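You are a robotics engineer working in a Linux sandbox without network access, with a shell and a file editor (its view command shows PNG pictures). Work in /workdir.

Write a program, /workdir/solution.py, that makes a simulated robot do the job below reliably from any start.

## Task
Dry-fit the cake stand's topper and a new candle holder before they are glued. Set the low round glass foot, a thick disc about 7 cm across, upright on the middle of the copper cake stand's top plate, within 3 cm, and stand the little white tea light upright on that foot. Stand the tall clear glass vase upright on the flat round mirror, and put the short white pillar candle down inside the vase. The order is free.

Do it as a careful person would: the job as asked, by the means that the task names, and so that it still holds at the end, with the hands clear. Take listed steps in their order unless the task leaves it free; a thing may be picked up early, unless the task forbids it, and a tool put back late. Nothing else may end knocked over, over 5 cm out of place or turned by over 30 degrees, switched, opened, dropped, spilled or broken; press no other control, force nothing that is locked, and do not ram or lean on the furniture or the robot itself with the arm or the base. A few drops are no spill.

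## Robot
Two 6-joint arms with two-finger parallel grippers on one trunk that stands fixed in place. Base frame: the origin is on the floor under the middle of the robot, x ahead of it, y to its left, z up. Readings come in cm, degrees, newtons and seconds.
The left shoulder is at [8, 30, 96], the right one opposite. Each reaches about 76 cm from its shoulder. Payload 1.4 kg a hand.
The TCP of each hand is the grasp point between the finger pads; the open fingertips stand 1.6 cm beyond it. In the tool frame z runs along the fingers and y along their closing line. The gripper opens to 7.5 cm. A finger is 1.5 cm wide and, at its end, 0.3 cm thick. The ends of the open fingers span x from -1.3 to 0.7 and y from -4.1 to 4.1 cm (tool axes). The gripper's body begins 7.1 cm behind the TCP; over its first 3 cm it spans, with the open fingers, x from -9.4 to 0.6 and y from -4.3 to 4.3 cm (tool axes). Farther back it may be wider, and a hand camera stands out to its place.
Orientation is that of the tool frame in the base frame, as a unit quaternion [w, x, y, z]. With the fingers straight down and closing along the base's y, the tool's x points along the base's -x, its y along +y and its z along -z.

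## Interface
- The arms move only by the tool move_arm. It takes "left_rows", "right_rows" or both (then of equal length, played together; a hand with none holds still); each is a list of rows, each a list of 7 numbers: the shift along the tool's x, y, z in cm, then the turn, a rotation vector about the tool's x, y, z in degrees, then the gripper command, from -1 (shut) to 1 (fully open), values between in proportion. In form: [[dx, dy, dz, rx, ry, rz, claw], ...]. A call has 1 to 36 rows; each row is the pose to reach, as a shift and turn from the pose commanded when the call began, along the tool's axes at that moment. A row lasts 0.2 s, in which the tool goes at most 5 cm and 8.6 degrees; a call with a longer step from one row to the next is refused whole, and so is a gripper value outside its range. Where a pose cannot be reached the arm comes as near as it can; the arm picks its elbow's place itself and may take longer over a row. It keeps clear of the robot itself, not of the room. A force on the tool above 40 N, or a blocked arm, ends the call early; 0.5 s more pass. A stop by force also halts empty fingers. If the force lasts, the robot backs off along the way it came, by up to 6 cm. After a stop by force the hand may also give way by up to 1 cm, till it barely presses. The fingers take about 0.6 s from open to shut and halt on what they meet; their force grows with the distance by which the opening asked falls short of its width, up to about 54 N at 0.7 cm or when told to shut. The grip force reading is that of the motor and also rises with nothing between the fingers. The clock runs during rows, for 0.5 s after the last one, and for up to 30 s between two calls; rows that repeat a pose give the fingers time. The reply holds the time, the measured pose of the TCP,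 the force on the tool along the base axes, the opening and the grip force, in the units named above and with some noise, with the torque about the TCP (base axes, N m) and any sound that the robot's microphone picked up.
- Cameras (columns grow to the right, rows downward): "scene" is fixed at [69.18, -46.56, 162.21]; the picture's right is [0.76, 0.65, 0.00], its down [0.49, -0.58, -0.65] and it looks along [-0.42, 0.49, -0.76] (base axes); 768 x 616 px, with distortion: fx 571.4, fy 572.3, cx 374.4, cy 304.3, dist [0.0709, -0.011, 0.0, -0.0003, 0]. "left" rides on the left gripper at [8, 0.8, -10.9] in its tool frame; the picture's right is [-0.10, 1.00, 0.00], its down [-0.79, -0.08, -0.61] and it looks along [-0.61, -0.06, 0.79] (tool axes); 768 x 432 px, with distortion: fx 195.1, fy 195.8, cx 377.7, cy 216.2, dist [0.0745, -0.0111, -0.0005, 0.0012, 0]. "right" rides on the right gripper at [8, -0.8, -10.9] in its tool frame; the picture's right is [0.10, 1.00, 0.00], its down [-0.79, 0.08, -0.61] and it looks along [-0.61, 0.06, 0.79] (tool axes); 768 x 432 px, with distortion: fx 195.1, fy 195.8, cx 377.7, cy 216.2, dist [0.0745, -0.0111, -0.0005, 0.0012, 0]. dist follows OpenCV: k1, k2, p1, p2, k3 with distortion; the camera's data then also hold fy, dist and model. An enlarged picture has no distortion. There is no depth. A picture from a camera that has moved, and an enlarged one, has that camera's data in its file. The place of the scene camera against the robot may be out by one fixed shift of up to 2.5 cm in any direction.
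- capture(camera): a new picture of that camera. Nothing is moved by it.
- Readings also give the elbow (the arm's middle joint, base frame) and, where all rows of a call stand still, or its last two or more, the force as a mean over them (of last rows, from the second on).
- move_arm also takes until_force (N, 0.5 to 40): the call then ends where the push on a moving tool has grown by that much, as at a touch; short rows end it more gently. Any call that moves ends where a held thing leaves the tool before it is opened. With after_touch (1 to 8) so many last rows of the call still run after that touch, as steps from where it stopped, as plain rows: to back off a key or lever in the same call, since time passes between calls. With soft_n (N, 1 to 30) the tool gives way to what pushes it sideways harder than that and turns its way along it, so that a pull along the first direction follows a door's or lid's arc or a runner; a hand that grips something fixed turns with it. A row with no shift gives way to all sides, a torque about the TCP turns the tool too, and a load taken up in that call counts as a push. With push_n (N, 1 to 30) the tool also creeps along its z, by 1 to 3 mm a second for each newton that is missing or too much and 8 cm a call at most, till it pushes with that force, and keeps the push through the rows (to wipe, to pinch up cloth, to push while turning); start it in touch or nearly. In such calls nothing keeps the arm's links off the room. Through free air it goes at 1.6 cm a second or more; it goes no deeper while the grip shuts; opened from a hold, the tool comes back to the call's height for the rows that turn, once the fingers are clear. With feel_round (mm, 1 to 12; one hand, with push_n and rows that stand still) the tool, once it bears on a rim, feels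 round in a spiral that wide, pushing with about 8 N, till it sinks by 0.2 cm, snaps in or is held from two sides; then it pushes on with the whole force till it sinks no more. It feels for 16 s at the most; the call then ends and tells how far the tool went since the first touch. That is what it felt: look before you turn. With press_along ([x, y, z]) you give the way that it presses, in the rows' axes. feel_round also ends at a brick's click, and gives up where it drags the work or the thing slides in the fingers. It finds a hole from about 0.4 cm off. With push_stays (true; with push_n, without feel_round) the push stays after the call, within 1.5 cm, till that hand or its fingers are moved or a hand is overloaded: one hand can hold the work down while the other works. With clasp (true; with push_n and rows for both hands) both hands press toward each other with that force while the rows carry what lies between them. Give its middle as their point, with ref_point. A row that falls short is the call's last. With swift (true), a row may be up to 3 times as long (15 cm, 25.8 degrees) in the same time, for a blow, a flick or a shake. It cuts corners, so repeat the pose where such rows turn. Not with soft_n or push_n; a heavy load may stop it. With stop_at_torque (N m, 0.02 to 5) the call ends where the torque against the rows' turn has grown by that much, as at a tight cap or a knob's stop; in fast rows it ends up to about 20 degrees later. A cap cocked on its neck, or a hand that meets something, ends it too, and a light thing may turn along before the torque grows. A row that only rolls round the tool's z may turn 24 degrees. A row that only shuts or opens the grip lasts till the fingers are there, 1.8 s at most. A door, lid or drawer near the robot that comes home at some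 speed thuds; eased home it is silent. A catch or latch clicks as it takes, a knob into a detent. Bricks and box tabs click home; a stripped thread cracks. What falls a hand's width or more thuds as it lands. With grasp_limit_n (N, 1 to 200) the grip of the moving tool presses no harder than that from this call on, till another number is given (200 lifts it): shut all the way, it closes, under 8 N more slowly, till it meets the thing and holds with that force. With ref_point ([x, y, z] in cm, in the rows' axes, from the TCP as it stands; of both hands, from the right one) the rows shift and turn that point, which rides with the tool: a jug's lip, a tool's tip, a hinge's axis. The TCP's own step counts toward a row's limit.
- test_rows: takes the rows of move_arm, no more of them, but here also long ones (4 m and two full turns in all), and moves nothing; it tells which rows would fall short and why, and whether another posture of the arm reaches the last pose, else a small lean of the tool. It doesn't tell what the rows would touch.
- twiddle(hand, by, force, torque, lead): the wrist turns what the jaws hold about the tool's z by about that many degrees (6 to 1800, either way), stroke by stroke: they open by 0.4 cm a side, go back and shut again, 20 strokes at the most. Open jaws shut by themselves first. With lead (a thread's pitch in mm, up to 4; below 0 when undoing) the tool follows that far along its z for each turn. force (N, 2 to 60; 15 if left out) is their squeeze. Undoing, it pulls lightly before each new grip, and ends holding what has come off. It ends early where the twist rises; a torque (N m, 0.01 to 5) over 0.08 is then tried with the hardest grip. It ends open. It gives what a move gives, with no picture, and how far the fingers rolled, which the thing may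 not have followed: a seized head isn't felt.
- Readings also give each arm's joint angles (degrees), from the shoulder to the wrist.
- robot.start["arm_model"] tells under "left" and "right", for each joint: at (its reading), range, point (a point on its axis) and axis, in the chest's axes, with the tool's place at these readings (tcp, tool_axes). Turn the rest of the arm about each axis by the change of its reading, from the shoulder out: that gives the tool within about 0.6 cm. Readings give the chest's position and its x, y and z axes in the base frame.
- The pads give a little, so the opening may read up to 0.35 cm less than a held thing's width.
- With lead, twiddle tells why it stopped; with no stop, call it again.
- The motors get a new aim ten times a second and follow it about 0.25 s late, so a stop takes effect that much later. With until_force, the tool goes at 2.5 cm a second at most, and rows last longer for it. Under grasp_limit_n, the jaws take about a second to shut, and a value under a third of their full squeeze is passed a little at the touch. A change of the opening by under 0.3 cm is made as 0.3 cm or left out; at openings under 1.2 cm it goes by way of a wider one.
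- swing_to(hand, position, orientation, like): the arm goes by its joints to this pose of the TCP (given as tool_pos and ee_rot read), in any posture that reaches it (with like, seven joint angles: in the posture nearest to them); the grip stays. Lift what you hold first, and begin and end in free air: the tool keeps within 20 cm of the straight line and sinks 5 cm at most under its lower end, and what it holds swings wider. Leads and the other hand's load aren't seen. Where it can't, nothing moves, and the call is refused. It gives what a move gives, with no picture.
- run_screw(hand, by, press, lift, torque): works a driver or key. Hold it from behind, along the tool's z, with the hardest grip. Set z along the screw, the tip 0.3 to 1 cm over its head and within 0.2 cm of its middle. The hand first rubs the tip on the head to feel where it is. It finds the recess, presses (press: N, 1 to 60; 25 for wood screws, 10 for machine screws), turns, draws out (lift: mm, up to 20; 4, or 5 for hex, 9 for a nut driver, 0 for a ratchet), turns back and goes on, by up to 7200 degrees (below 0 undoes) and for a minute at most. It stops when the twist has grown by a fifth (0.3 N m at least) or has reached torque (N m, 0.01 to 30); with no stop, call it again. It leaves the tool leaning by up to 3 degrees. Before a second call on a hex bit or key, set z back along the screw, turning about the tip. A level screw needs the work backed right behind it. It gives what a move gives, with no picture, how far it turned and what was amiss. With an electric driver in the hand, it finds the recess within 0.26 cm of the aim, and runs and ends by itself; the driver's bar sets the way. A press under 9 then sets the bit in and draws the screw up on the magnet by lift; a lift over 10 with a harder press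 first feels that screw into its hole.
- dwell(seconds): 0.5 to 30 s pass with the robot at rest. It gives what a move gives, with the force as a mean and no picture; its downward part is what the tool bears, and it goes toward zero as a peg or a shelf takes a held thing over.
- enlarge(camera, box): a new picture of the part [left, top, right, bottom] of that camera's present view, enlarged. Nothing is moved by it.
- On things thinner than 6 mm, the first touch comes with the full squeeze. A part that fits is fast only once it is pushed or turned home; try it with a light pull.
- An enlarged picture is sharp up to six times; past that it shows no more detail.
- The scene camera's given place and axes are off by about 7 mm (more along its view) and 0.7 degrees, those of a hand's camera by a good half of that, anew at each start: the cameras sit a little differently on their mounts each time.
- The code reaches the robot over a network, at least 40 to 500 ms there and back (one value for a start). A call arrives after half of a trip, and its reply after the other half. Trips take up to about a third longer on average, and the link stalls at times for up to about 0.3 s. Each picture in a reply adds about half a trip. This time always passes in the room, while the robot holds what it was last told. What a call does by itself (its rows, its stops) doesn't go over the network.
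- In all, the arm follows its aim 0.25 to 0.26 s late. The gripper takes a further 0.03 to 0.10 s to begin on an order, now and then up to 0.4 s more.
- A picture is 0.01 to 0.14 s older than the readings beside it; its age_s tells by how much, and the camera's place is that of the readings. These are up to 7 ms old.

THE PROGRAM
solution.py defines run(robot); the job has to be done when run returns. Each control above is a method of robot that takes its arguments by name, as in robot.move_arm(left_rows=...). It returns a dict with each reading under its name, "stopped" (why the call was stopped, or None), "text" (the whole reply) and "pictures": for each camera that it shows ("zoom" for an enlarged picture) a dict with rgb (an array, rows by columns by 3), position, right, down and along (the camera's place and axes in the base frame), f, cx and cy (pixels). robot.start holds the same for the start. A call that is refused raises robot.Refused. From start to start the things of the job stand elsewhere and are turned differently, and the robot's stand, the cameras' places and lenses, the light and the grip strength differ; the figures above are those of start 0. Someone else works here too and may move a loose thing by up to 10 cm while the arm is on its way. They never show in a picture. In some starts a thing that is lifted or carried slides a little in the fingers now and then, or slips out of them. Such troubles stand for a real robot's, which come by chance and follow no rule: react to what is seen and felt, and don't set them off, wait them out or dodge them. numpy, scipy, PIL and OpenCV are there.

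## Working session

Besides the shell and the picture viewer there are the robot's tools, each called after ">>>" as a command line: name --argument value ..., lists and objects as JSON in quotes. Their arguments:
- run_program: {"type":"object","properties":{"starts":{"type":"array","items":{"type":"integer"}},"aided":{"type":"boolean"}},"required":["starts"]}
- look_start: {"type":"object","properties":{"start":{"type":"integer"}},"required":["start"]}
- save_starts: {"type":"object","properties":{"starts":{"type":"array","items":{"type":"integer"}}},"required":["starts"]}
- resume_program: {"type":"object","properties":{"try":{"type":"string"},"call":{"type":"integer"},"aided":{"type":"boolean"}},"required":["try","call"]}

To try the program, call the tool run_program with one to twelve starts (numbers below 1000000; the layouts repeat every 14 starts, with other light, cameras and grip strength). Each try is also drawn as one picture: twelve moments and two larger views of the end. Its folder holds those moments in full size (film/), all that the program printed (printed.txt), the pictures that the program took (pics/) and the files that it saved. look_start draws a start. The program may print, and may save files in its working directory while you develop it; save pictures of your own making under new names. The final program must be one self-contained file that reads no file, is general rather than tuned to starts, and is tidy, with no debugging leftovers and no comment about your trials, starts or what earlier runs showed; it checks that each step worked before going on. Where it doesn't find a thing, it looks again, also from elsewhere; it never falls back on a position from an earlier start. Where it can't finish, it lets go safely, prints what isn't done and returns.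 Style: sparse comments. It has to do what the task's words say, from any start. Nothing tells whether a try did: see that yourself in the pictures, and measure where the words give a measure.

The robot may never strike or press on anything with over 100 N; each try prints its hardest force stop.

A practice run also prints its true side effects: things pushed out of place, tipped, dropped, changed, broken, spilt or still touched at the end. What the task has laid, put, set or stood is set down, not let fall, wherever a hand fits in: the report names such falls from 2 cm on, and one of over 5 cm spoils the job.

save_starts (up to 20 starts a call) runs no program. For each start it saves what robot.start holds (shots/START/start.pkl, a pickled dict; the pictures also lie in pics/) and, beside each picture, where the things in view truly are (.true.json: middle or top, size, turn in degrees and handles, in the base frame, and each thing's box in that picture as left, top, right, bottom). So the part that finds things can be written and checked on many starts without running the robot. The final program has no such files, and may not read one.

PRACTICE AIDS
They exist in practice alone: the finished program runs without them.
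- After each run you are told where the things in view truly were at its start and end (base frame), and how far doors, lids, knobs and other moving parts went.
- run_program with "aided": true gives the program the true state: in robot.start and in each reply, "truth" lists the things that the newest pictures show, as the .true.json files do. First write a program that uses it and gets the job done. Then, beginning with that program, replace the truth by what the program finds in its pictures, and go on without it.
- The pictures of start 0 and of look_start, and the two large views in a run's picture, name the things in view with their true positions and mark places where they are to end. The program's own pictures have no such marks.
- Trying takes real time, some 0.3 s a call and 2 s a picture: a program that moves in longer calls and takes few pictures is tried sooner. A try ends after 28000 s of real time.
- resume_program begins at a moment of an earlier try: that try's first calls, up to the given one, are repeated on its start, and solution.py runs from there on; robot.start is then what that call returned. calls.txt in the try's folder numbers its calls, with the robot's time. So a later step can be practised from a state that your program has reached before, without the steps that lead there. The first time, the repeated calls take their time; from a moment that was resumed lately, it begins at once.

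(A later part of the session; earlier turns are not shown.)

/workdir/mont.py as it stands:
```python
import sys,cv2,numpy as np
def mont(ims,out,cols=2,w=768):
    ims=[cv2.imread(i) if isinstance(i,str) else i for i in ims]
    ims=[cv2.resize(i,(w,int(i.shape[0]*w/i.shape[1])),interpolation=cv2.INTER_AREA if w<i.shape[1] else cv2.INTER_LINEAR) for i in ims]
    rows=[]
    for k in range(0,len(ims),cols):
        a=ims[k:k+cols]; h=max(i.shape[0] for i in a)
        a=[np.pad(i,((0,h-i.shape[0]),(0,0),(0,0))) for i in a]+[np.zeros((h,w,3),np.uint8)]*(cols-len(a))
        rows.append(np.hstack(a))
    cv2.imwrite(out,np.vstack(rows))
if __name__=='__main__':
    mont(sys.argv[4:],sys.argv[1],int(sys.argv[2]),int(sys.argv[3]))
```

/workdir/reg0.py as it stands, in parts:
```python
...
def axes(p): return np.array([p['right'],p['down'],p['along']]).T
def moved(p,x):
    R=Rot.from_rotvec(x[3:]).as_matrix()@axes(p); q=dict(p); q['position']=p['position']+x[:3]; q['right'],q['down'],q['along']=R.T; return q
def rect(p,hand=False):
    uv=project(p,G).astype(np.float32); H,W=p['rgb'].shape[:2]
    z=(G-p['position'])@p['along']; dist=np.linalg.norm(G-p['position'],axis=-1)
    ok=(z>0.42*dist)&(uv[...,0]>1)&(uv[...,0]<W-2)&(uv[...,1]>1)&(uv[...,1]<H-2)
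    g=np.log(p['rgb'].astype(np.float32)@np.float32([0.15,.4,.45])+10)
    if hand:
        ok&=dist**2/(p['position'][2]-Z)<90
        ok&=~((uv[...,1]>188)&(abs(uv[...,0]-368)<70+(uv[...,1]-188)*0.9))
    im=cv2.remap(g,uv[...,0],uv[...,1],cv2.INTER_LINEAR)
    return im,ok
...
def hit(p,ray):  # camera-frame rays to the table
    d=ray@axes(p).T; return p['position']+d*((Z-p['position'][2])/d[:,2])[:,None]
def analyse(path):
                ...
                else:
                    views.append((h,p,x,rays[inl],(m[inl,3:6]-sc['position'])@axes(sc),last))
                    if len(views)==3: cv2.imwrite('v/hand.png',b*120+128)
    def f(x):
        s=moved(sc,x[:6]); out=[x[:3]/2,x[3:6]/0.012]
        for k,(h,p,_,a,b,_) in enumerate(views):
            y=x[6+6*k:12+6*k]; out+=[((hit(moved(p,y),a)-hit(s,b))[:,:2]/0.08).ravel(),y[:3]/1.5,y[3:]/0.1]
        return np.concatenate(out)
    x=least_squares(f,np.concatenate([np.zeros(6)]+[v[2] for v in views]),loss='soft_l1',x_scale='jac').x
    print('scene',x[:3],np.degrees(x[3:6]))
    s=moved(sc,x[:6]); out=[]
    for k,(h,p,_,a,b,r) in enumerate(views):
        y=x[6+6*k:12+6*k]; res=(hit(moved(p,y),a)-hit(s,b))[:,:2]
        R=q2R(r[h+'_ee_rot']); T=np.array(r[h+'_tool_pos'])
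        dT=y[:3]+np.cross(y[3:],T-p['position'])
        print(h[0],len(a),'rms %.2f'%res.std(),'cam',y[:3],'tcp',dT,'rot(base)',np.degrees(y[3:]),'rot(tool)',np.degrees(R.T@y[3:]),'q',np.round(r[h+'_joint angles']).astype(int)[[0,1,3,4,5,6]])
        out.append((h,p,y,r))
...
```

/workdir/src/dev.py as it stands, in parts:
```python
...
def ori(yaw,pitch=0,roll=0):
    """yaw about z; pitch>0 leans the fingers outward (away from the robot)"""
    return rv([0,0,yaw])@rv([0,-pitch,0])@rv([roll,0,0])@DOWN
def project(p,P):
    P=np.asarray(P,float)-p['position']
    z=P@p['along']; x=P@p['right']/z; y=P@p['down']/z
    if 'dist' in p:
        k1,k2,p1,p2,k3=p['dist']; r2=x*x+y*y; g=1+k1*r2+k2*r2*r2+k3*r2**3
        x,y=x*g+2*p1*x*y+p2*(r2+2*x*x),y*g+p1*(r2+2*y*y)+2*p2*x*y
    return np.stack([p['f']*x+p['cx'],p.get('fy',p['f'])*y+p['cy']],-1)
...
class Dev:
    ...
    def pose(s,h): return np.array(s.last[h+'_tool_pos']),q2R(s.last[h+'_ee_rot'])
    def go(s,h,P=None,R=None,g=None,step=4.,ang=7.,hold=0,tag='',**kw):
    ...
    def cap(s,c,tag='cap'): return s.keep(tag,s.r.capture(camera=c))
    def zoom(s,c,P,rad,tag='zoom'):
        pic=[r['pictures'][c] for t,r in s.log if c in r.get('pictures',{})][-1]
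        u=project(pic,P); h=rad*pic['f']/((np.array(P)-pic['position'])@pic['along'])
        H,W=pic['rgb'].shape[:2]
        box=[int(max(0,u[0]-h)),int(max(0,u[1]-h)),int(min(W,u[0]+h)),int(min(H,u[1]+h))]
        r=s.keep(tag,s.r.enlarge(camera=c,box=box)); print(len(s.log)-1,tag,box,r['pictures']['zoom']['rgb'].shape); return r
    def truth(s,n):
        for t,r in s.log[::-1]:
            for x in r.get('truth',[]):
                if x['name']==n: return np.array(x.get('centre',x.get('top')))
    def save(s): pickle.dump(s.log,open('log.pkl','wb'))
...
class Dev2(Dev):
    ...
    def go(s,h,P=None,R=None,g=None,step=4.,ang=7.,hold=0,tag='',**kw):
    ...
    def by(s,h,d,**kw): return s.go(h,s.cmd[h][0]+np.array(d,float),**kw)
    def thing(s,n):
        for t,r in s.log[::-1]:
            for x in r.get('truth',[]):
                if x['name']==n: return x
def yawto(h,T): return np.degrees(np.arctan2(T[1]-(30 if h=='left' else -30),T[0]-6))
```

View /workdir/v/a.png

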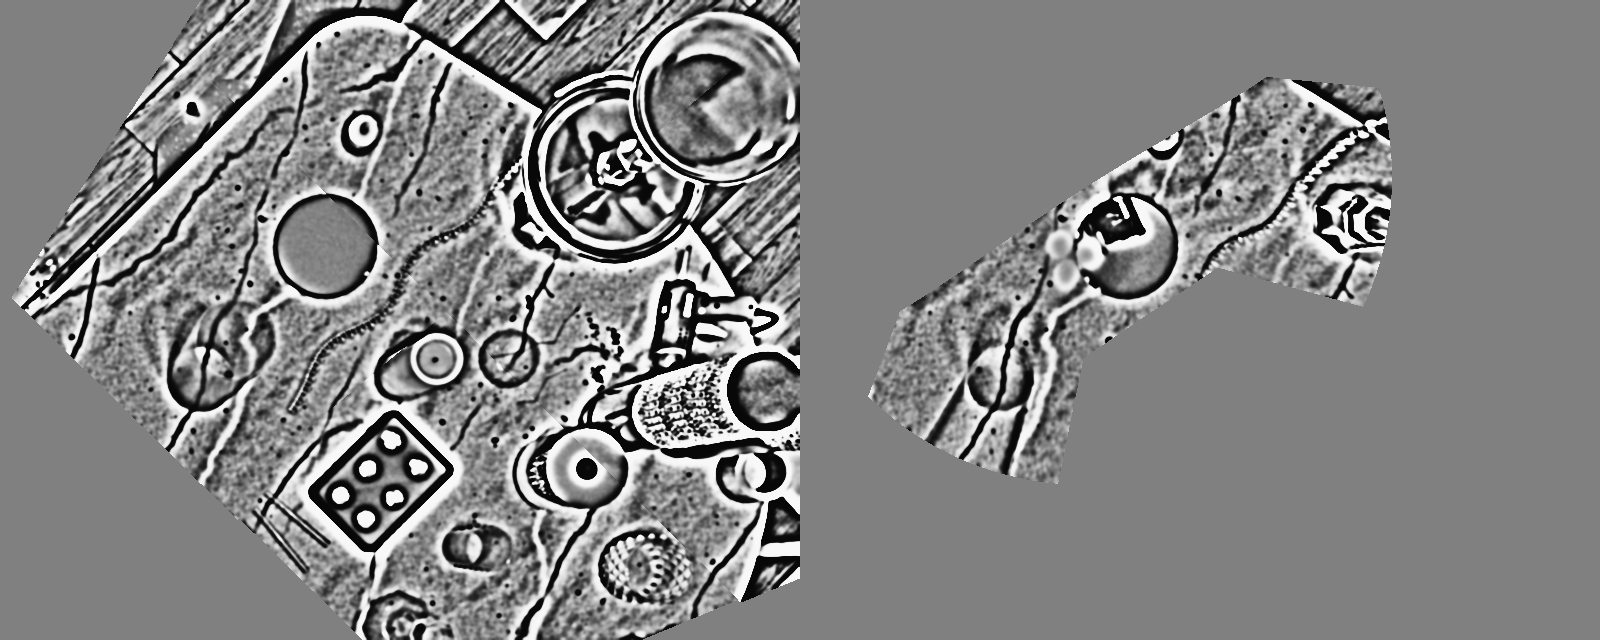

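```bash
cd /workdir; python3 - <<'E'
s=open('reg0.py').read()
s=s.replace("""out+=[((hit(moved(p,y),a)-hit(s,b))[:,:2]/0.08).ravel(),y[:3]/1.5,y[3:]/0.1]""","""q=moved(p,y); v=(hit(s,b)-q['position'])@axes(q); e=(v[:,:2]/v[:,2:]-a[:,:2]/a[:,2:])*195/0.4; e=e/(1+(e**2).sum(1,keepdims=True)/4)**.25; out+=[e.ravel(),y[:3]/1.0,y[3:]/0.1]""")
s=s.replace("views]),loss='soft_l1',x_scale","views]),x_scale")
s=s.replace("uv=project(p,G).astype","uv=project(p,G).clip(-9,9999).astype")
open('reg0.py','w').write(s)
E
time python3 reg0.py runs/008_start2/log.pkl runs/008_start8/log.pkl 2>/dev/null | cut -c1-170 | sed 's/rot(base) \[[^]]*\]//'
```

```text
scene [ 2.55 -0.60 -0.65] [ 0.55 -0.22 -0.54]
r 154 rms 0.09 cam [ 0.18  0.05 -0.22] tcp [ 0.10  0.11 -0.26]  rot(tool) [-1.37  0.33  1.13] q [ 32  24  70  63  90   0]
r 151 rms 0.08 cam [ 0.20 -0.00 -0.20] tcp [ 0.10  0.08 -0.25]  rot(tool) [-1.46  0.40  1.09] q [ 32  26  69  64  90   0]
r 81 rms 0.08 cam [ 0.29 -0.29 -0.06] tcp [ 0.16 -0.12 -0.07]  rot(tool) [-1.95  0.21  1.10] q [ 32  38  75  57  90   0]
r 82 rms 0.08 cam [ 0.34 -0.32 -0.10] tcp [ 0.23 -0.15 -0.08]  rot(tool) [-1.93  0.04  1.21] q [ 32  38  75  57  90   0]
r 89 rms 0.09 cam [ 0.47 -0.02  0.16] tcp [ 0.34 -0.01  0.04]  rot(tool) [-1.00  0.86  1.36] q [ 35  42  77  55  90  36]
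r 79 rms 0.09 cam [ 0.38  0.10  0.15] tcp [ 0.21  0.14  0.01]  rot(tool) [-1.00  1.05  1.17] q [ 35  44  77  55  90  37]
r 67 rms 0.08 cam [ 0.20 -0.38 -0.54] tcp [ 0.09 -0.17 -0.35]  rot(tool) [-1.29 -1.16  1.04] q [ 36  31  91  40  92 -45]
r 67 rms 0.09 cam [ 0.25 -0.38 -0.57] tcp [ 0.11 -0.15 -0.36]  rot(tool) [-1.36 -1.25  1.02] q [ 36  31  90  40  92 -46]
r 141 rms 0.08 cam [ 0.45 -0.38 -0.93] tcp [ 0.23 -0.16 -0.71]  rot(tool) [-0.79 -1.55  1.05] q [ 39  11  91  48  93 -74]
r 157 rms 0.08 cam [ 0.45 -0.25 -0.93] tcp [ 0.17 -0.02 -0.71]  rot(tool) [-0.85 -1.74  0.79] q [ 40  11  90  49  94 -74]
r 38 rms 0.04 cam [ 0.01 -0.26 -0.69] tcp [-0.13 -0.04 -0.77]  rot(tool) [-1.59  0.38  0.31] q [ 30  35  66  29  90   0]
r 37 rms 0.05 cam [ 0.07 -0.33 -0.69] tcp [-0.08 -0.11 -0.78]  rot(tool) [-1.58  0.46  0.30] q [ 30  36  65  30  90   0]
r 99 rms 0.06 cam [ 0.35 -0.71 -0.56] tcp [ 0.21 -0.59 -0.65]  rot(tool) [-1.45  0.48  0.64] q [ 37  45  61  34  90   0]
r 97 rms 0.06 cam [ 0.33 -0.71 -0.56] tcp [ 0.19 -0.57 -0.64]  rot(tool) [-1.49  0.45  0.60] q [ 37  45  61  34  90   0]
r 109 rms 0.06 cam [ 0.07 -0.11 -0.07] tcp [-0.06  0.05 -0.33]  rot(tool) [-0.15  1.45  0.50] q [ 30  31  71  39  87  56]
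r 112 rms 0.07 cam [ 0.07 -0.15 -0.03] tcp [-0.06  0.02 -0.29]  rot(tool) [-0.18  1.50  0.55] q [ 30  31  70  39  87  56]
r 143 rms 0.10 cam [-0.02  0.16 -0.31] tcp [-0.07  0.24 -0.30]  rot(tool) [-1.35  0.07  1.19] q [ 34  15  74  71  90   0]
r 144 rms 0.11 cam [-0.09  0.21 -0.41] tcp [-0.13  0.30 -0.38]  rot(tool) [-1.31 -0.07  1.15] q [ 34  15  74  72  90   0]
l 17 rms 0.13 cam [-1.28  0.07  1.61] tcp [-0.80  0.19  2.52]  rot(tool) [-1.60 -4.34  0.37] q [ 16   0  84  67  90   0]
l 16 rms 0.11 cam [-1.58  0.15  1.35] tcp [-1.09  0.28  2.31]  rot(tool) [-1.43 -4.53  0.09] q [15 -1 83 68 89 -2]
l 58 rms 0.11 cam [ 0.24  0.32 -0.15] tcp [ 0.34  0.03  0.65]  rot(tool) [ 0.35 -3.57  0.50] q [ 44   8  77  60  90   0]
l 62 rms 0.13 cam [ 0.58 -0.19  0.33] tcp [ 0.60 -0.44  0.92]  rot(tool) [ 0.47 -2.61  0.60] q [ 45   7  78  60  90   0]
l 20 rms 0.11 cam [-0.13  2.22 -2.13] tcp [-0.18  1.80 -0.64]  rot(tool) [ 2.27 -6.29 -0.51] q [ 38  18  74  43  90   0]
l 31 rms 0.06 cam [-0.14 -0.26  0.12] tcp [-0.11 -0.39  0.86]  rot(tool) [ 0.02 -3.19  0.56] q [ 39  21  70  44  91   1]
l 88 rms 0.08 cam [-0.23  0.04 -0.11] tcp [ 0.05 -0.30  0.50]  rot(tool) [-2.35 -2.75  0.20] q [ 54  22  74  58  91 -36]
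l 94 rms 0.07 cam [-0.09  0.04 -0.01] tcp [ 0.13 -0.29  0.56]  rot(tool) [-2.06 -2.61  0.31] q [ 56  26  70  58  92 -35]
l 109 rms 0.09 cam [ 0.00  0.21 -0.43] tcp [ 0.36 -0.28  0.23]  rot(tool) [-0.26 -3.79  0.41] q [ 53  30  79  61  90   0]
l 108 rms 0.09 cam [ 0.19  0.47 -0.45] tcp [ 0.58 -0.04  0.22]  rot(tool) [-0.18 -3.93  0.17] q [ 52  31  77  62  90   0]
l 95 rms 0.09 cam [-0.99  0.07 -0.58] tcp [-0.56 -0.25  0.33]  rot(tool) [ 2.29 -3.67  1.04] q [ 47  10  80  60  87  45]
l 98 rms 0.08 cam [-0.50  0.15 -0.38] tcp [-0.14 -0.17  0.43]  rot(tool) [ 2.32 -3.12  0.85] q [ 46   6  89  56  87  44]
l 36 rms 0.04 cam [-0.24  0.31 -0.15] tcp [ 0.18 -0.03  0.58]  rot(tool) [-2.78 -2.99 -0.45] q [ 25  -4  90  64  94 -53]
l 39 rms 0.06 cam [-0.46  0.31  0.15] tcp [ 0.03  0.01  0.90]  rot(tool) [-3.27 -2.85 -0.35] q [ 26  -4  92  62  94 -52]
scene [ 0.51 -0.32  0.42] [-0.51  0.18  0.26]
r 179 rms 0.08 cam [-0.41 -0.13  0.26] tcp [-0.39  0.03  0.41]  rot(tool) [ 0.29 -0.85 -1.35] q [ 26  29  64  66  90   0]
r 186 rms 0.08 cam [-0.36 -0.09  0.23] tcp [-0.35  0.08  0.37]  rot(tool) [ 0.23 -0.72 -1.42] q [ 26  30  63  66  90   0]
r 127 rms 0.07 cam [-0.39 -0.08  0.07] tcp [-0.33  0.10  0.23]  rot(tool) [ 0.32 -0.99 -1.41] q [ 26  41  70  59  90   0]
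r 131 rms 0.07 cam [-0.36 -0.13  0.09] tcp [-0.29  0.06  0.26]  rot(tool) [ 0.29 -1.03 -1.40] q [ 26  41  69  59  90   0]
r 117 rms 0.06 cam [-0.47 -0.15 -0.03] tcp [-0.26 -0.01  0.15]  rot(tool) [-0.04 -1.14 -1.21] q [ 28  45  72  57  90  36]
r 114 rms 0.07 cam [-0.65  0.00 -0.12] tcp [-0.42  0.18  0.07]  rot(tool) [-0.04 -1.24 -1.51] q [ 29  46  73  57  90  37]
r 117 rms 0.08 cam [-0.19  0.15  0.30] tcp [-0.28  0.19  0.30]  rot(tool) [ 0.58 -0.22 -1.50] q [ 29  34  84  42  92 -46]
r 119 rms 0.09 cam [-0.16  0.15  0.32] tcp [-0.26  0.20  0.32]  rot(tool) [ 0.53 -0.23 -1.52] q [ 30  34  86  41  92 -46]
r 176 rms 0.09 cam [-0.34  0.21  0.49] tcp [-0.37  0.16  0.43]  rot(tool) [ 0.57  0.16 -1.26] q [ 32  14  87  50  93 -74]
r 169 rms 0.11 cam [-0.02  0.81  0.47] tcp [-0.22  0.69  0.29]  rot(tool) [-0.13  0.28 -1.82] q [ 33  14  86  50  94 -74]
r 44 rms 0.11 cam [ 0.08 -0.84 -0.74] tcp [-0.11 -0.46 -0.48]  rot(tool) [-1.75 -1.11 -0.68] q [ 25  39  58  33  90   0]
r 32 rms 0.04 cam [ 0.03 -0.11  0.37] tcp [-0.14  0.19  0.36]  rot(tool) [-0.51 -0.01 -1.78] q [ 25  41  57  33  90   0]
r 84 rms 0.05 cam [-0.26 -0.26  0.13] tcp [-0.34 -0.11  0.23]  rot(tool) [ 0.19 -0.52 -1.48] q [ 32  48  57  35  90   0]
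r 79 rms 0.09 cam [-0.08 -0.34 -0.13] tcp [-0.19 -0.12  0.02]  rot(tool) [-0.26 -0.71 -1.42] q [ 32  48  55  36  90   0]
r 144 rms 0.07 cam [-0.73  0.11 -0.16] tcp [-0.60  0.25  0.15]  rot(tool) [-0.45 -0.81 -1.73] q [ 25  34  66  40  87  56]
r 146 rms 0.07 cam [-0.79  0.13 -0.17] tcp [-0.65  0.28  0.13]  rot(tool) [-0.50 -0.74 -1.72] q [ 25  34  66  40  87  57]
r 205 rms 0.07 cam [-0.55  0.02  0.18] tcp [-0.49  0.15  0.37]  rot(tool) [ 0.43 -1.01 -1.24] q [ 27  18  70  72  90   0]
r 210 rms 0.08 cam [-0.58  0.08  0.18] tcp [-0.51  0.22  0.36]  rot(tool) [ 0.46 -1.00 -1.33] q [ 27  18  70  72  90   0]
l 7 rms 0.11 cam [-0.17 -0.41  1.36] tcp [-0.49 -0.21  0.50]  rot(tool) [-0.24  3.96 -0.18] q [ 21  10  73  67  91   1]
l 20 rms 0.08 cam [-0.12  0.27 -1.16] tcp [-0.06  1.20 -1.86]  rot(tool) [-2.43  3.23 -3.00] q [19  8 73 69 90 -1]
l 8 rms 0.17 cam [ 7.08 -4.60 -3.29] tcp [ 6.65 -4.45 -4.49]  rot(tool) [ 0.89  5.37  0.09] q [ 44  19  63  63  90   0]
l 23 rms 0.09 cam [ 1.67  1.92 -0.35] tcp [ 1.91  2.44 -1.07]  rot(tool) [ 2.28  4.09 -3.63] q [ 53  36  54  64  91 -36]
l 77 rms 0.08 cam [ 0.02  0.58  0.35] tcp [ 0.58  1.76 -0.36]  rot(tool) [-4.23  3.89 -2.45] q [ 52  43  57  69  90   0]
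l 82 rms 0.09 cam [ 0.16  0.69  0.40] tcp [ 0.75  1.91 -0.31]  rot(tool) [-4.27  3.91 -2.78] q [ 52  44  54  71  90   0]
l 16 rms 0.11 cam [-2.16  1.10 -0.79] tcp [-1.74  1.93 -0.70]  rot(tool) [-3.82 -2.29 -0.27] q [ 47  22  64  65  87  46]
l 75 rms 0.09 cam [ 0.04 -0.01 -0.79] tcp [ 0.26  1.37 -1.34]  rot(tool) [-5.81 -0.32 -2.78] q [ 46  18  75  58  87  45]
l 74 rms 0.07 cam [-0.23  0.39  0.29] tcp [ 0.10  1.20 -0.50]  rot(tool) [ 1.15  5.06 -2.51] q [ 28   6  80  64  93 -54]
l 68 rms 0.07 cam [-0.17  0.62  0.32] tcp [ 0.21  1.44 -0.45]  rot(tool) [ 1.01  5.11 -2.64] q [ 29   6  83  62  94 -53]
real	0m32.723s
user	0m36.487s
sys	0m2.018s
```

```bash
cd /workdir; cat > src/e7.py <<'E'
def servo(d,h,P,R,n=2,**kw):
    P=np.array(P,float); r=d.go(h,P,R,**kw)
    for k in range(n):
        e=P-d.pose(h)[0]
        if np.linalg.norm(e)>0.2: r=d.by(h,e)
    return r
def see(d,*ns):
    d.cap('scene')
    for n in ns: t=d.thing(n); print('   ',n,t['centre'],t['tilt'],t['foot_top_z'])
def run(robot):
    d=Dev2(robot); h='right'
    try:
        C=d.truth('short pillar candle'); V=d.truth('glass vase'); F=d.truth('glass foot'); M=d.truth('round mirror'); T=d.truth('tea light')
        d.go(h,[30,-30,101],ori(0,15))
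        R=ori(yawto(h,V),20); u=R[:,1]
        servo(d,h,[*(V-3.9*u)[:2],99],R,g=-0.1); d.cap(h); d.zoom(h,V+[0,0,8],8)
        servo(d,h,[*(V-3.9*u)[:2],92.5],R); d.cap(h); d.zoom(h,V+[0,0,8],8)
        d.go(h,g=-1,hold=3); see(d,'glass vase')
        d.by(h,[0,0,5],step=2); see(d,'glass vase'); d.zoom('scene',V+[0,0,6],16);d.cap(h); d.zoom(h,V+[0,0,8],12)
        R=ori(yawto(h,M),20); u=R[:,1]
        d.go(h,[*(M-3.9*u)[:2],97.5],R,step=2); see(d,'glass vase')
        e=M-d.truth('glass vase'); e[2]=0; d.by(h,e)
        for k in range(6): d.by(h,[0,0,-1]); see(d,'glass vase')
        d.go(h,g=-0.3,hold=2); d.by(h,[0,0,7]); see(d,'glass vase')
        V=d.truth('glass vase')
        yc=yawto(h,C); yv=yawto(h,V); pit=25
        d.go(h,[C[0]-3,C[1]-2,98],ori(yc,pit+8),g=1)
        d.go(h,[C[0],C[1],90],ori(yc,pit))
        servo(d,h,[C[0],C[1],85.9],ori(yc,pit))
        d.go(h,g=-1,hold=3); d.by(h,[0,0,4]); see(d,'short pillar candle')
        d.go(h,[49,-6,99]); d.go(h,[47,-8,106.5],ori(yv,pit+4))
        d.go(h,[V[0],V[1],106.5],ori(yv,pit))
        for z in (106.5,106.5,104,101,98,96.5,96):
            see(d,'short pillar candle','glass vase'); e=V-d.truth('short pillar candle'); e[2]=z-d.cmd[h][0][2]
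            d.by(h,e)
        see(d,'short pillar candle','glass vase')
        r=d.go(h,g=0.65,hold=4); print([l for l in r['text'].split('\n') if 'ound' in l or 'thud' in l]); d.go(h,g=0.3); d.by(h,[0,0,7]); see(d,'short pillar candle','glass vase')
        R=ori(yawto(h,T),5)
        d.go(h,[T[0],T[1]+1,100],ori(yawto(h,T),15),g=0.8); d.go(h,[T[0],T[1],88],R); servo(d,h,[T[0],T[1],78.3],R)
        d.go(h,g=-1,hold=3,grasp_limit_n=20); d.by(h,[0,0,8]); see(d,'tea light')
        d.go(h,[T[0],T[1],100],ori(yawto(h,T),15)); d.go(h,[F[0],F[1],100],ori(yawto(h,F),40))
        d.go(h,[F[0],F[1],90],ori(yawto(h,F),30)); 
    finally: d.save()
E
cat src/dev.py src/e7.py > solution.py; sed -i "s/        d.go(h,\[F\[0\],F\[1\],90\],ori(yawto(h,F),30)); /        d.go(h,[F[0],F[1],88],ori(yawto(h,F),22)); servo(d,h,[F[0],F[1],83.8],None); see(d,'tea light'); d.go(h,g=.5,hold=2); see(d,'tea light'); d.by(h,[0,0,6])/; s/ori(yawto(h,F),40))/ori(yawto(h,F),35))/" solution.py; tail -4 solution.py
```

```text
        d.go(h,g=-1,hold=3,grasp_limit_n=20); d.by(h,[0,0,8]); see(d,'tea light')
        d.go(h,[T[0],T[1],100],ori(yawto(h,T),15)); d.go(h,[F[0],F[1],100],ori(yawto(h,F),35))
        d.go(h,[F[0],F[1],88],ori(yawto(h,F),22)); servo(d,h,[F[0],F[1],83.8],None); see(d,'tea light'); d.go(h,g=.5,hold=2); see(d,'tea light'); d.by(h,[0,0,6])
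    finally: d.save()
```

>>> run_program --starts '[11]' --aided true

```text
start 11: the program ran to its end; ended at 97 s after 81 calls; force stops 0; side effects: none; picture: runs/009_start11/film.png
truly, at the start (base frame, cm): glass foot middle [52.1, 9.7, 77.2], turned 174.0 degrees; cake stand's top plate top [34.8, 16.8, 97.6], turned -45.0 degrees; tea light middle [32.0, -4.5, 77.8], turned -91.0 degrees; glass foot's top top [52.1, 9.7, 78.5], turned 174.0 degrees; glass vase middle [48.9, -29.6, 85.0], turned -95.0 degrees; round mirror top [38.9, -10.6, 76.3], turned -45.0 degrees; short pillar candle middle [55.2, -1.4, 80.7], turned -45.0 degrees; loaded glue stick middle [43.2, 32.2, 77.6], slid to 0.0 (shut 0.0, open 9.6); glue gun switch middle [46.7, 33.8, 79.0], slid to 0.6 (shut 0.0, open 0.6); cake stand middle [34.9, 16.6, 87.5], turned -45.0 degrees; glue gun middle [51.6, 35.7, 77.3], turned -9.0 degrees; glue gun trigger middle [49.7, 35.2, 77.3], turned to -0.0 degrees (shut 0.0, open 17.0); wire stand middle [55.8, 32.2, 77.4], turned to -0.0 degrees (shut 0.0, open 75.0); tall candle holder middle [61.5, 33.4, 87.8], turned -5.0 degrees; short candle holder middle [60.9, 24.4, 85.8], turned -25.0 degrees; round mirror middle [38.9, -10.6, 76.1], turned -45.0 degrees
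truly, at the end (base frame, cm): glass foot middle [52.1, 9.7, 77.2], turned 174.0 degrees; tea light middle [32.4, 4.9, 77.8], turned 139.0 degrees; glass foot's top top [52.1, 9.7, 78.5], turned 174.0 degrees; glass vase middle [39.1, -11.7, 85.3], turned -64.0 degrees; short pillar candle middle [39.0, -11.6, 81.9], turned -42.0 degrees; loaded glue stick middle [43.2, 32.2, 77.6], slid to 0.0 (shut 0.0, open 9.6); glue gun switch middle [46.7, 33.8, 79.0], slid to 0.6 (shut 0.0, open 0.6); bead trim middle [38.3, 3.5, 77.2]; cake stand middle [34.9, 16.6, 87.5], turned -45.0 degrees; glue gun middle [51.6, 35.7, 77.3], turned -9.0 degrees; glue gun trigger middle [49.7, 35.2, 77.3], turned to -0.0 degrees (shut 0.0, open 17.0); gem middle [63.1, -2.4, 76.7], turned -123.0 degrees; wire stand middle [55.8, 32.2, 77.4], turned to -0.0 degrees (shut 0.0, open 75.0); round mirror middle [38.9, -10.6, 76.1], turned -45.0 degrees; gem middle [66.5, 0.9, 76.7], turned -122.0 degrees; tall candle holder middle [61.5, 33.4, 87.8], turned -5.0 degrees
truly, parts that move: loaded glue stick slides from 0 (shut) to 96 (open) mm: 0 at the start, 0 to 0 on the way, 0 at the end; glue gun switch slides from 0 (shut) to 6 (open) mm: 6 at the start, 6 to 6 on the way, 6 at the end; glue gun trigger turns from 0 (shut) to 17 (open) degrees: -0 at the start, -0 to -0 on the way, -0 at the end; wire stand turns from 0 (shut) to 75 (open) degrees: -0 at the start, -0 to -0 on the way, -0 at the end
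d [ 39.  -10.2  96. ] err [-0.8  -0.34 -0.25] rot [-0.7  1.  -0.1] F [-0.5, -0.8, -1.6] w 6.17 0.1 
['heard: thud']
62  right t 67.4 cmd [ 39.  -10.2  96. ] err [-0.69 -0.29 -0.22] rot [-0.4  0.8 -0.1] F [-0.3, 0.3, -1.0] w 4.87 0.0 
63  right t 68.7 cmd [ 39.  -10.2 103. ] err [-0.51 -0.24 -0.12] rot [ 0.2 -0.  -0.1] F [-5.7, -2.2, -4.9] w 4.87 0.1 
    short pillar candle [38.0, -10.7, 81.9] 0 [77.2, 86.6]
    glass vase [38.0, -10.7, 85.3] 0 [76.3, 94.3]
65  right t 70.9 cmd [ 32.   -3.5 100. ] err [-0.25 -0.16  0.37] rot [ 0.6 -0.7  0. ] F [-5.4, -5.7, -4.7] w 6.77 0.1 
66  right t 72.6 cmd [32.  -4.5 88. ] err [-0.27  0.47  1.69] rot [ 1.7 -1.3  0.2] F [-6.1, -0.9, 5.8] w 6.74 0.1 
67  right t 74.1 cmd [32.  -4.5 78.3] err [-0.22  0.59  0.67] rot [ 1.4 -0.4 -0.1] F [-1.3, 1.3, 2.1] w 6.76 0.1 
68  right t 75.2 cmd [32.22 -5.09 77.63] err [-0.32  0.73  0.75] rot [ 1.4 -0.3  0.1] F [-1.6, 0.6, 2.4] w 6.76 0.0 
69  right t 80.9 cmd [32.22 -5.09 77.63] err [0.03 0.21 0.44] rot [ 0.7 -0.8  0.3] F [-0.3, 0.2, 0.9] w 0.0 20.5 
70  right t 82.2 cmd [32.22 -5.09 85.63] err [-0.46 -0.42 -0.28] rot [-0.2  0.2  0.3] F [-0.1, -0.1, -2.4] w 0.0 20.8 
    tea light [32.4, 4.9, 77.8] 0 [76.0, 79.6]
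72  right t 84.6 cmd [ 32.   -4.5 100. ] err [-0.27 -0.31 -0.56] rot [-0.3  0.2  0.1] F [0.4, -1.2, -2.6] w 0.0 21.0 
UNREACHABLE [ 52.1   9.7 100. ] None
73  right t 86.7 cmd [ 52.1   9.7 100. ] err [-5.47 -3.41  0.89] rot [-2.2  2.3  1.2] F [-2.8, -1.4, 0.1] w 0.0 21.0 
UNREACHABLE [52.1  9.7 88. ] None
74  right t 88.4 cmd [52.1  9.7 88. ] err [-5.93 -3.93  0.52] rot [-2.5  2.4  1.1] F [4.6, 4.0, 1.2] w 0.0 20.4 
UNREACHABLE [52.1  9.7 83.8] None
75  right t 89.7 cmd [52.1  9.7 83.8] err [-6.26 -4.18 -0.54] rot [-3.4  3.4  1.1] F [9.4, 8.9, 0.2] w 0.0 21.1 
UNREACHABLE [58.36 13.88 84.34] None
76  right t 91.0 cmd [58.36 13.88 84.34] err [-10.57  -7.12   0.38] rot [-2.1  2.   0.9] F [-5.7, -3.8, 2.0] w 0.0 20.2 
UNREACHABLE [62.67 16.82 83.42] None
77  right t 92.2 cmd [62.67 16.82 83.42] err [-14.95 -10.14   1.04] rot [-2.4  2.2  0.9] F [-3.2, -2.5, 0.8] w 0.0 21.3 
    tea light [32.4, 4.9, 77.8] 0 [76.0, 79.6]
UNREACHABLE [62.67 16.82 83.42] None
79  right t 94.7 cmd [62.67 16.82 83.42] err [-14.9  -10.16   1.03] rot [-2.4  2.3  0.7] F [-2.2, -1.0, 0.1] w 5.62 0.1 
    tea light [32.4, 4.9, 77.8] 0 [76.0, 79.6]
UNREACHABLE [62.67 16.82 89.42] None
81  right t 96.4 cmd [62.67 16.82 89.42] err [-14.91 -10.17  -4.39] rot [-2.2  2.1  0.8] F [-1.4, -1.2, 1.6] w 5.62 0.1
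```

```bash
cd /workdir; head -68 runs/009_start11/printed.txt | cut -c1-150 | sed 's/right t //' | awk 'NR<=24 || NR>=44'; P=runs/009_start11/pics; python3 mont.py v/a.png 2 640 $(ls $P/*zoom.png)
```

```text
1  1.7 cmd [ 30. -30. 101.] err [-0.18  0.1  -0.32] rot [-0.   0.7  0.2] F [2.1, 0.8, -1.1] w 7.5 0.2 
2  3.6 cmd [ 48.94 -33.5   99.  ] err [-0.07  0.12  0.3 ] rot [-0.1 -0.4  0. ] F [-7.2, 1.1, -3.4] w 3.37 0.2 
3  4.7 cmd [ 49.   -33.62  98.7 ] err [0.05 0.08 0.59] rot [-0.2 -0.6  0. ] F [-0.1, 1.2, 2.6] w 3.37 0.2 
4  5.8 cmd [ 48.89 -33.58  98.41] err [-0.04  0.08  0.22] rot [-0.1 -0.  -0.1] F [1.8, 0.9, 2.3] w 3.37 0.0 
6 zoom [332, 66, 518, 253] (435, 768, 3)
7  8.3 cmd [ 48.94 -33.5   92.5 ] err [-0.09  0.01  0.06] rot [-0.1 -0.   0. ] F [0.8, 0.0, 1.6] w 3.37 0.0 
9 zoom [317, 105, 548, 337] (435, 768, 3)
10  11.5 cmd [ 48.94 -33.5   92.5 ] err [-0.11 -0.09 -0.06] rot [-0.7 -0.  -0.1] F [1.4, -0.3, 0.0] w 0.51 59.9 
    glass vase [49.2, -29.4, 85.2] 4 [76.0, 94.5]
12  13.6 cmd [ 48.94 -33.5   97.5 ] err [-0.75 -0.1  -1.12] rot [-0.5  2.2 -0.2] F [-9.2, 0.1, -7.9] w 0.5 60.2 
    glass vase [48.3, -29.3, 89.2] 4 [79.8, 98.6]
14 zoom [236, 391, 497, 616] (614, 768, 3)
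16 zoom [281, 42, 571, 331] (435, 768, 3)
17  19.2 cmd [ 40.88 -13.96  97.5 ] err [-0.22 -0.46 -1.29] rot [-1.9  2.4 -0. ] F [3.3, 0.6, -3.6] w 0.5 59.7 
    glass vase [38.5, -10.9, 88.8] 5 [79.4, 98.3]
19  21.0 cmd [ 41.28 -13.66  97.5 ] err [-0.55 -0.66 -1.2 ] rot [-1.9  2.2 -0.1] F [-4.9, -2.1, -6.8] w 0.5 60.1 
20  22.1 cmd [ 41.28 -13.66  96.5 ] err [-0.29 -0.46 -0.7 ] rot [-1.6  1.4 -0. ] F [1.7, 0.2, -1.4] w 0.5 60.1 
    glass vase [39.0, -10.6, 88.5] 4 [79.1, 97.8]
22  23.8 cmd [ 41.28 -13.66  95.5 ] err [-0.43 -0.53 -0.66] rot [-1.6  1.6  0. ] F [1.2, -0.3, -1.8] w 0.5 60.1 
    glass vase [38.8, -10.6, 87.5] 4 [78.1, 96.9]
24  25.5 cmd [ 41.28 -13.66  94.5 ] err [-0.47 -0.55 -0.6 ] rot [-1.7  1.4 -0. ] F [1.8, -0.1, -2.5] w 0.5 60.4 
    glass vase [38.8, -10.6, 86.6] 4 [77.2, 95.9]
26  27.3 cmd [ 41.28 -13.66  93.5 ] err [-0.53 -0.54 -0.55] rot [-1.6  1.4 -0. ] F [1.2, -0.5, -0.7] w 0.5 60.5 
    glass vase [38.7, -10.6, 85.6] 4 [76.2, 94.9]
45  51.3 cmd [ 38.3 -10.4 106.5] err [-0.36 -0.5  -0.79] rot [-0.5  1.6  0.1] F [7.2, 2.9, 2.9] w 5.37 59.5 
    short pillar candle [38.1, -10.7, 102.0] 1 [97.2, 106.8]
    glass vase [38.3, -10.4, 85.3] 0 [76.3, 94.3]
47  53.2 cmd [ 38.5 -10.1 106.5] err [-0.67 -0.56 -0.59] rot [-0.7  1.3  0.1] F [-4.4, -4.3, -6.8] w 5.37 59.7 
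    short pillar candle [38.1, -10.5, 102.3] 1 [97.5, 107.1]
    glass vase [38.3, -10.4, 85.3] 0 [76.3, 94.3]
49  54.9 cmd [ 38.7 -10.  106.5] err [-0.7  -0.56 -0.4 ] rot [-0.5  1.   0.1] F [-3.5, -2.7, -5.1] w 5.37 59.2 
    short pillar candle [38.3, -10.4, 102.5] 1 [97.8, 107.2]
    glass vase [38.3, -10.4, 85.3] 0 [76.3, 94.3]
51  56.6 cmd [ 38.7 -10.  104. ] err [-0.7  -0.54 -0.9 ] rot [-1.2  2.2  0.1] F [4.5, 2.6, 0.9] w 5.37 59.1 
    short pillar candle [38.2, -10.4, 99.4] 2 [94.6, 104.3]
    glass vase [38.3, -10.4, 85.3] 0 [76.3, 94.3]
53  58.4 cmd [ 38.8 -10.  101. ] err [-0.62 -0.36 -0.81] rot [-0.9  1.8  0. ] F [4.8, 2.4, 0.1] w 5.37 59.0 
    short pillar candle [38.4, -10.2, 96.5] 2 [91.7, 101.3]
    glass vase [38.3, -10.4, 85.3] 0 [76.3, 94.3]
55  60.1 cmd [ 38.7 -10.2  98. ] err [-0.79 -0.42 -0.81] rot [-1.1  1.9  0. ] F [4.1, 2.7, 0.5] w 5.37 59.1 
    short pillar candle [38.1, -10.4, 93.5] 2 [88.7, 98.4]
    glass vase [38.3, -10.4, 85.3] 0 [76.3, 94.3]
57  61.8 cmd [ 38.9 -10.2  96.5] err [-0.95 -0.35 -0.59] rot [-0.8  1.5  0. ] F [3.0, 1.5, 0.8] w 5.37 59.0 
    short pillar candle [38.2, -10.4, 92.3] 1 [87.5, 97.1]
    glass vase [38.3, -10.4, 85.3] 0 [76.3, 94.3]
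59  63.6 cmd [ 39.  -10.2  96. ] err [-0.88 -0.36 -0.28] rot [-0.6  1.2 -0.1] F [1.0, 2.4, 0.8] w 5.37 59.7 
    short pillar candle [38.4, -10.3, 92.1] 1 [87.4, 96.9]
    glass vase [38.3, -10.4, 85.3] 0 [76.3, 94.3]
61  66.1 cmd [ 39.  -10.2  96. ] err [-0.8  -0.34 -0.25] rot [-0.7  1.  -0.1] F [-0.5, -0.8, -1.6] w 6.17 0.1 
```

View /workdir/v/a.png

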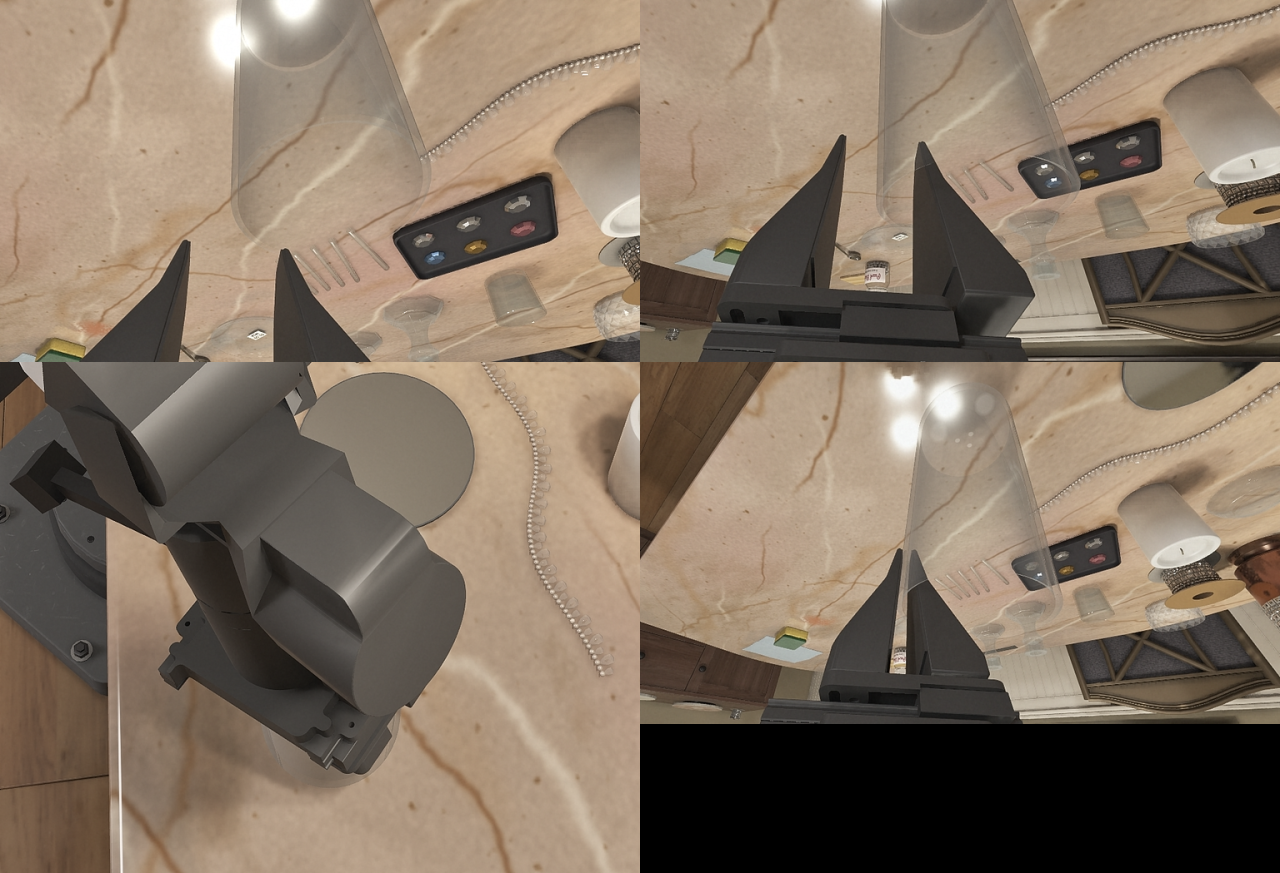

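```bash
cd /workdir; cat > t.py <<'E'
from reg0 import *
import reg0
from mont import mont
out=[]
for run in ('008_start2','008_start8'):
    log=pickle.load(open(f'runs/{run}/log.pkl','rb')); s,v=pickle.load(open(f'runs/{run}/log.pkl.reg','rb'))
    for t,r in log:
        if t=='tile': out.append(r['pictures']['zoom']['rgb'][...,::-1])
        if t=='cap' and 'scene' in r['pictures']: sc=r['pictures']['scene']['rgb']
    f=np.log(cv2.GaussianBlur(sc.astype(np.float32),(0,0),0.8)+5); g=f[...,2]-f[...,0]
    g=np.clip((g-np.median(g[400:600,300:700]))*600+100,0,255).astype(np.uint8)
    cv2.imwrite(f'v/g{run[-1]}.png',g); cv2.imwrite(f'v/s{run[-1]}.png',sc[...,::-1])
mont(['v/s2.png','v/g2.png','v/s8.png','v/g8.png'],'v/a.png',2,768)
ims=[]
for s in (0,1,2,3,5,7,8,10):
    d=pickle.load(open(f'shots/{s}/start.pkl','rb'))
    for h in ('right','left'):
        im=d['pictures'][h]['rgb'][165:265,290:470,::-1].copy(); ims.append(im)
mont(ims,'v/b.png',4,400)
E
python3 t.py
```

```text
(no output)
```

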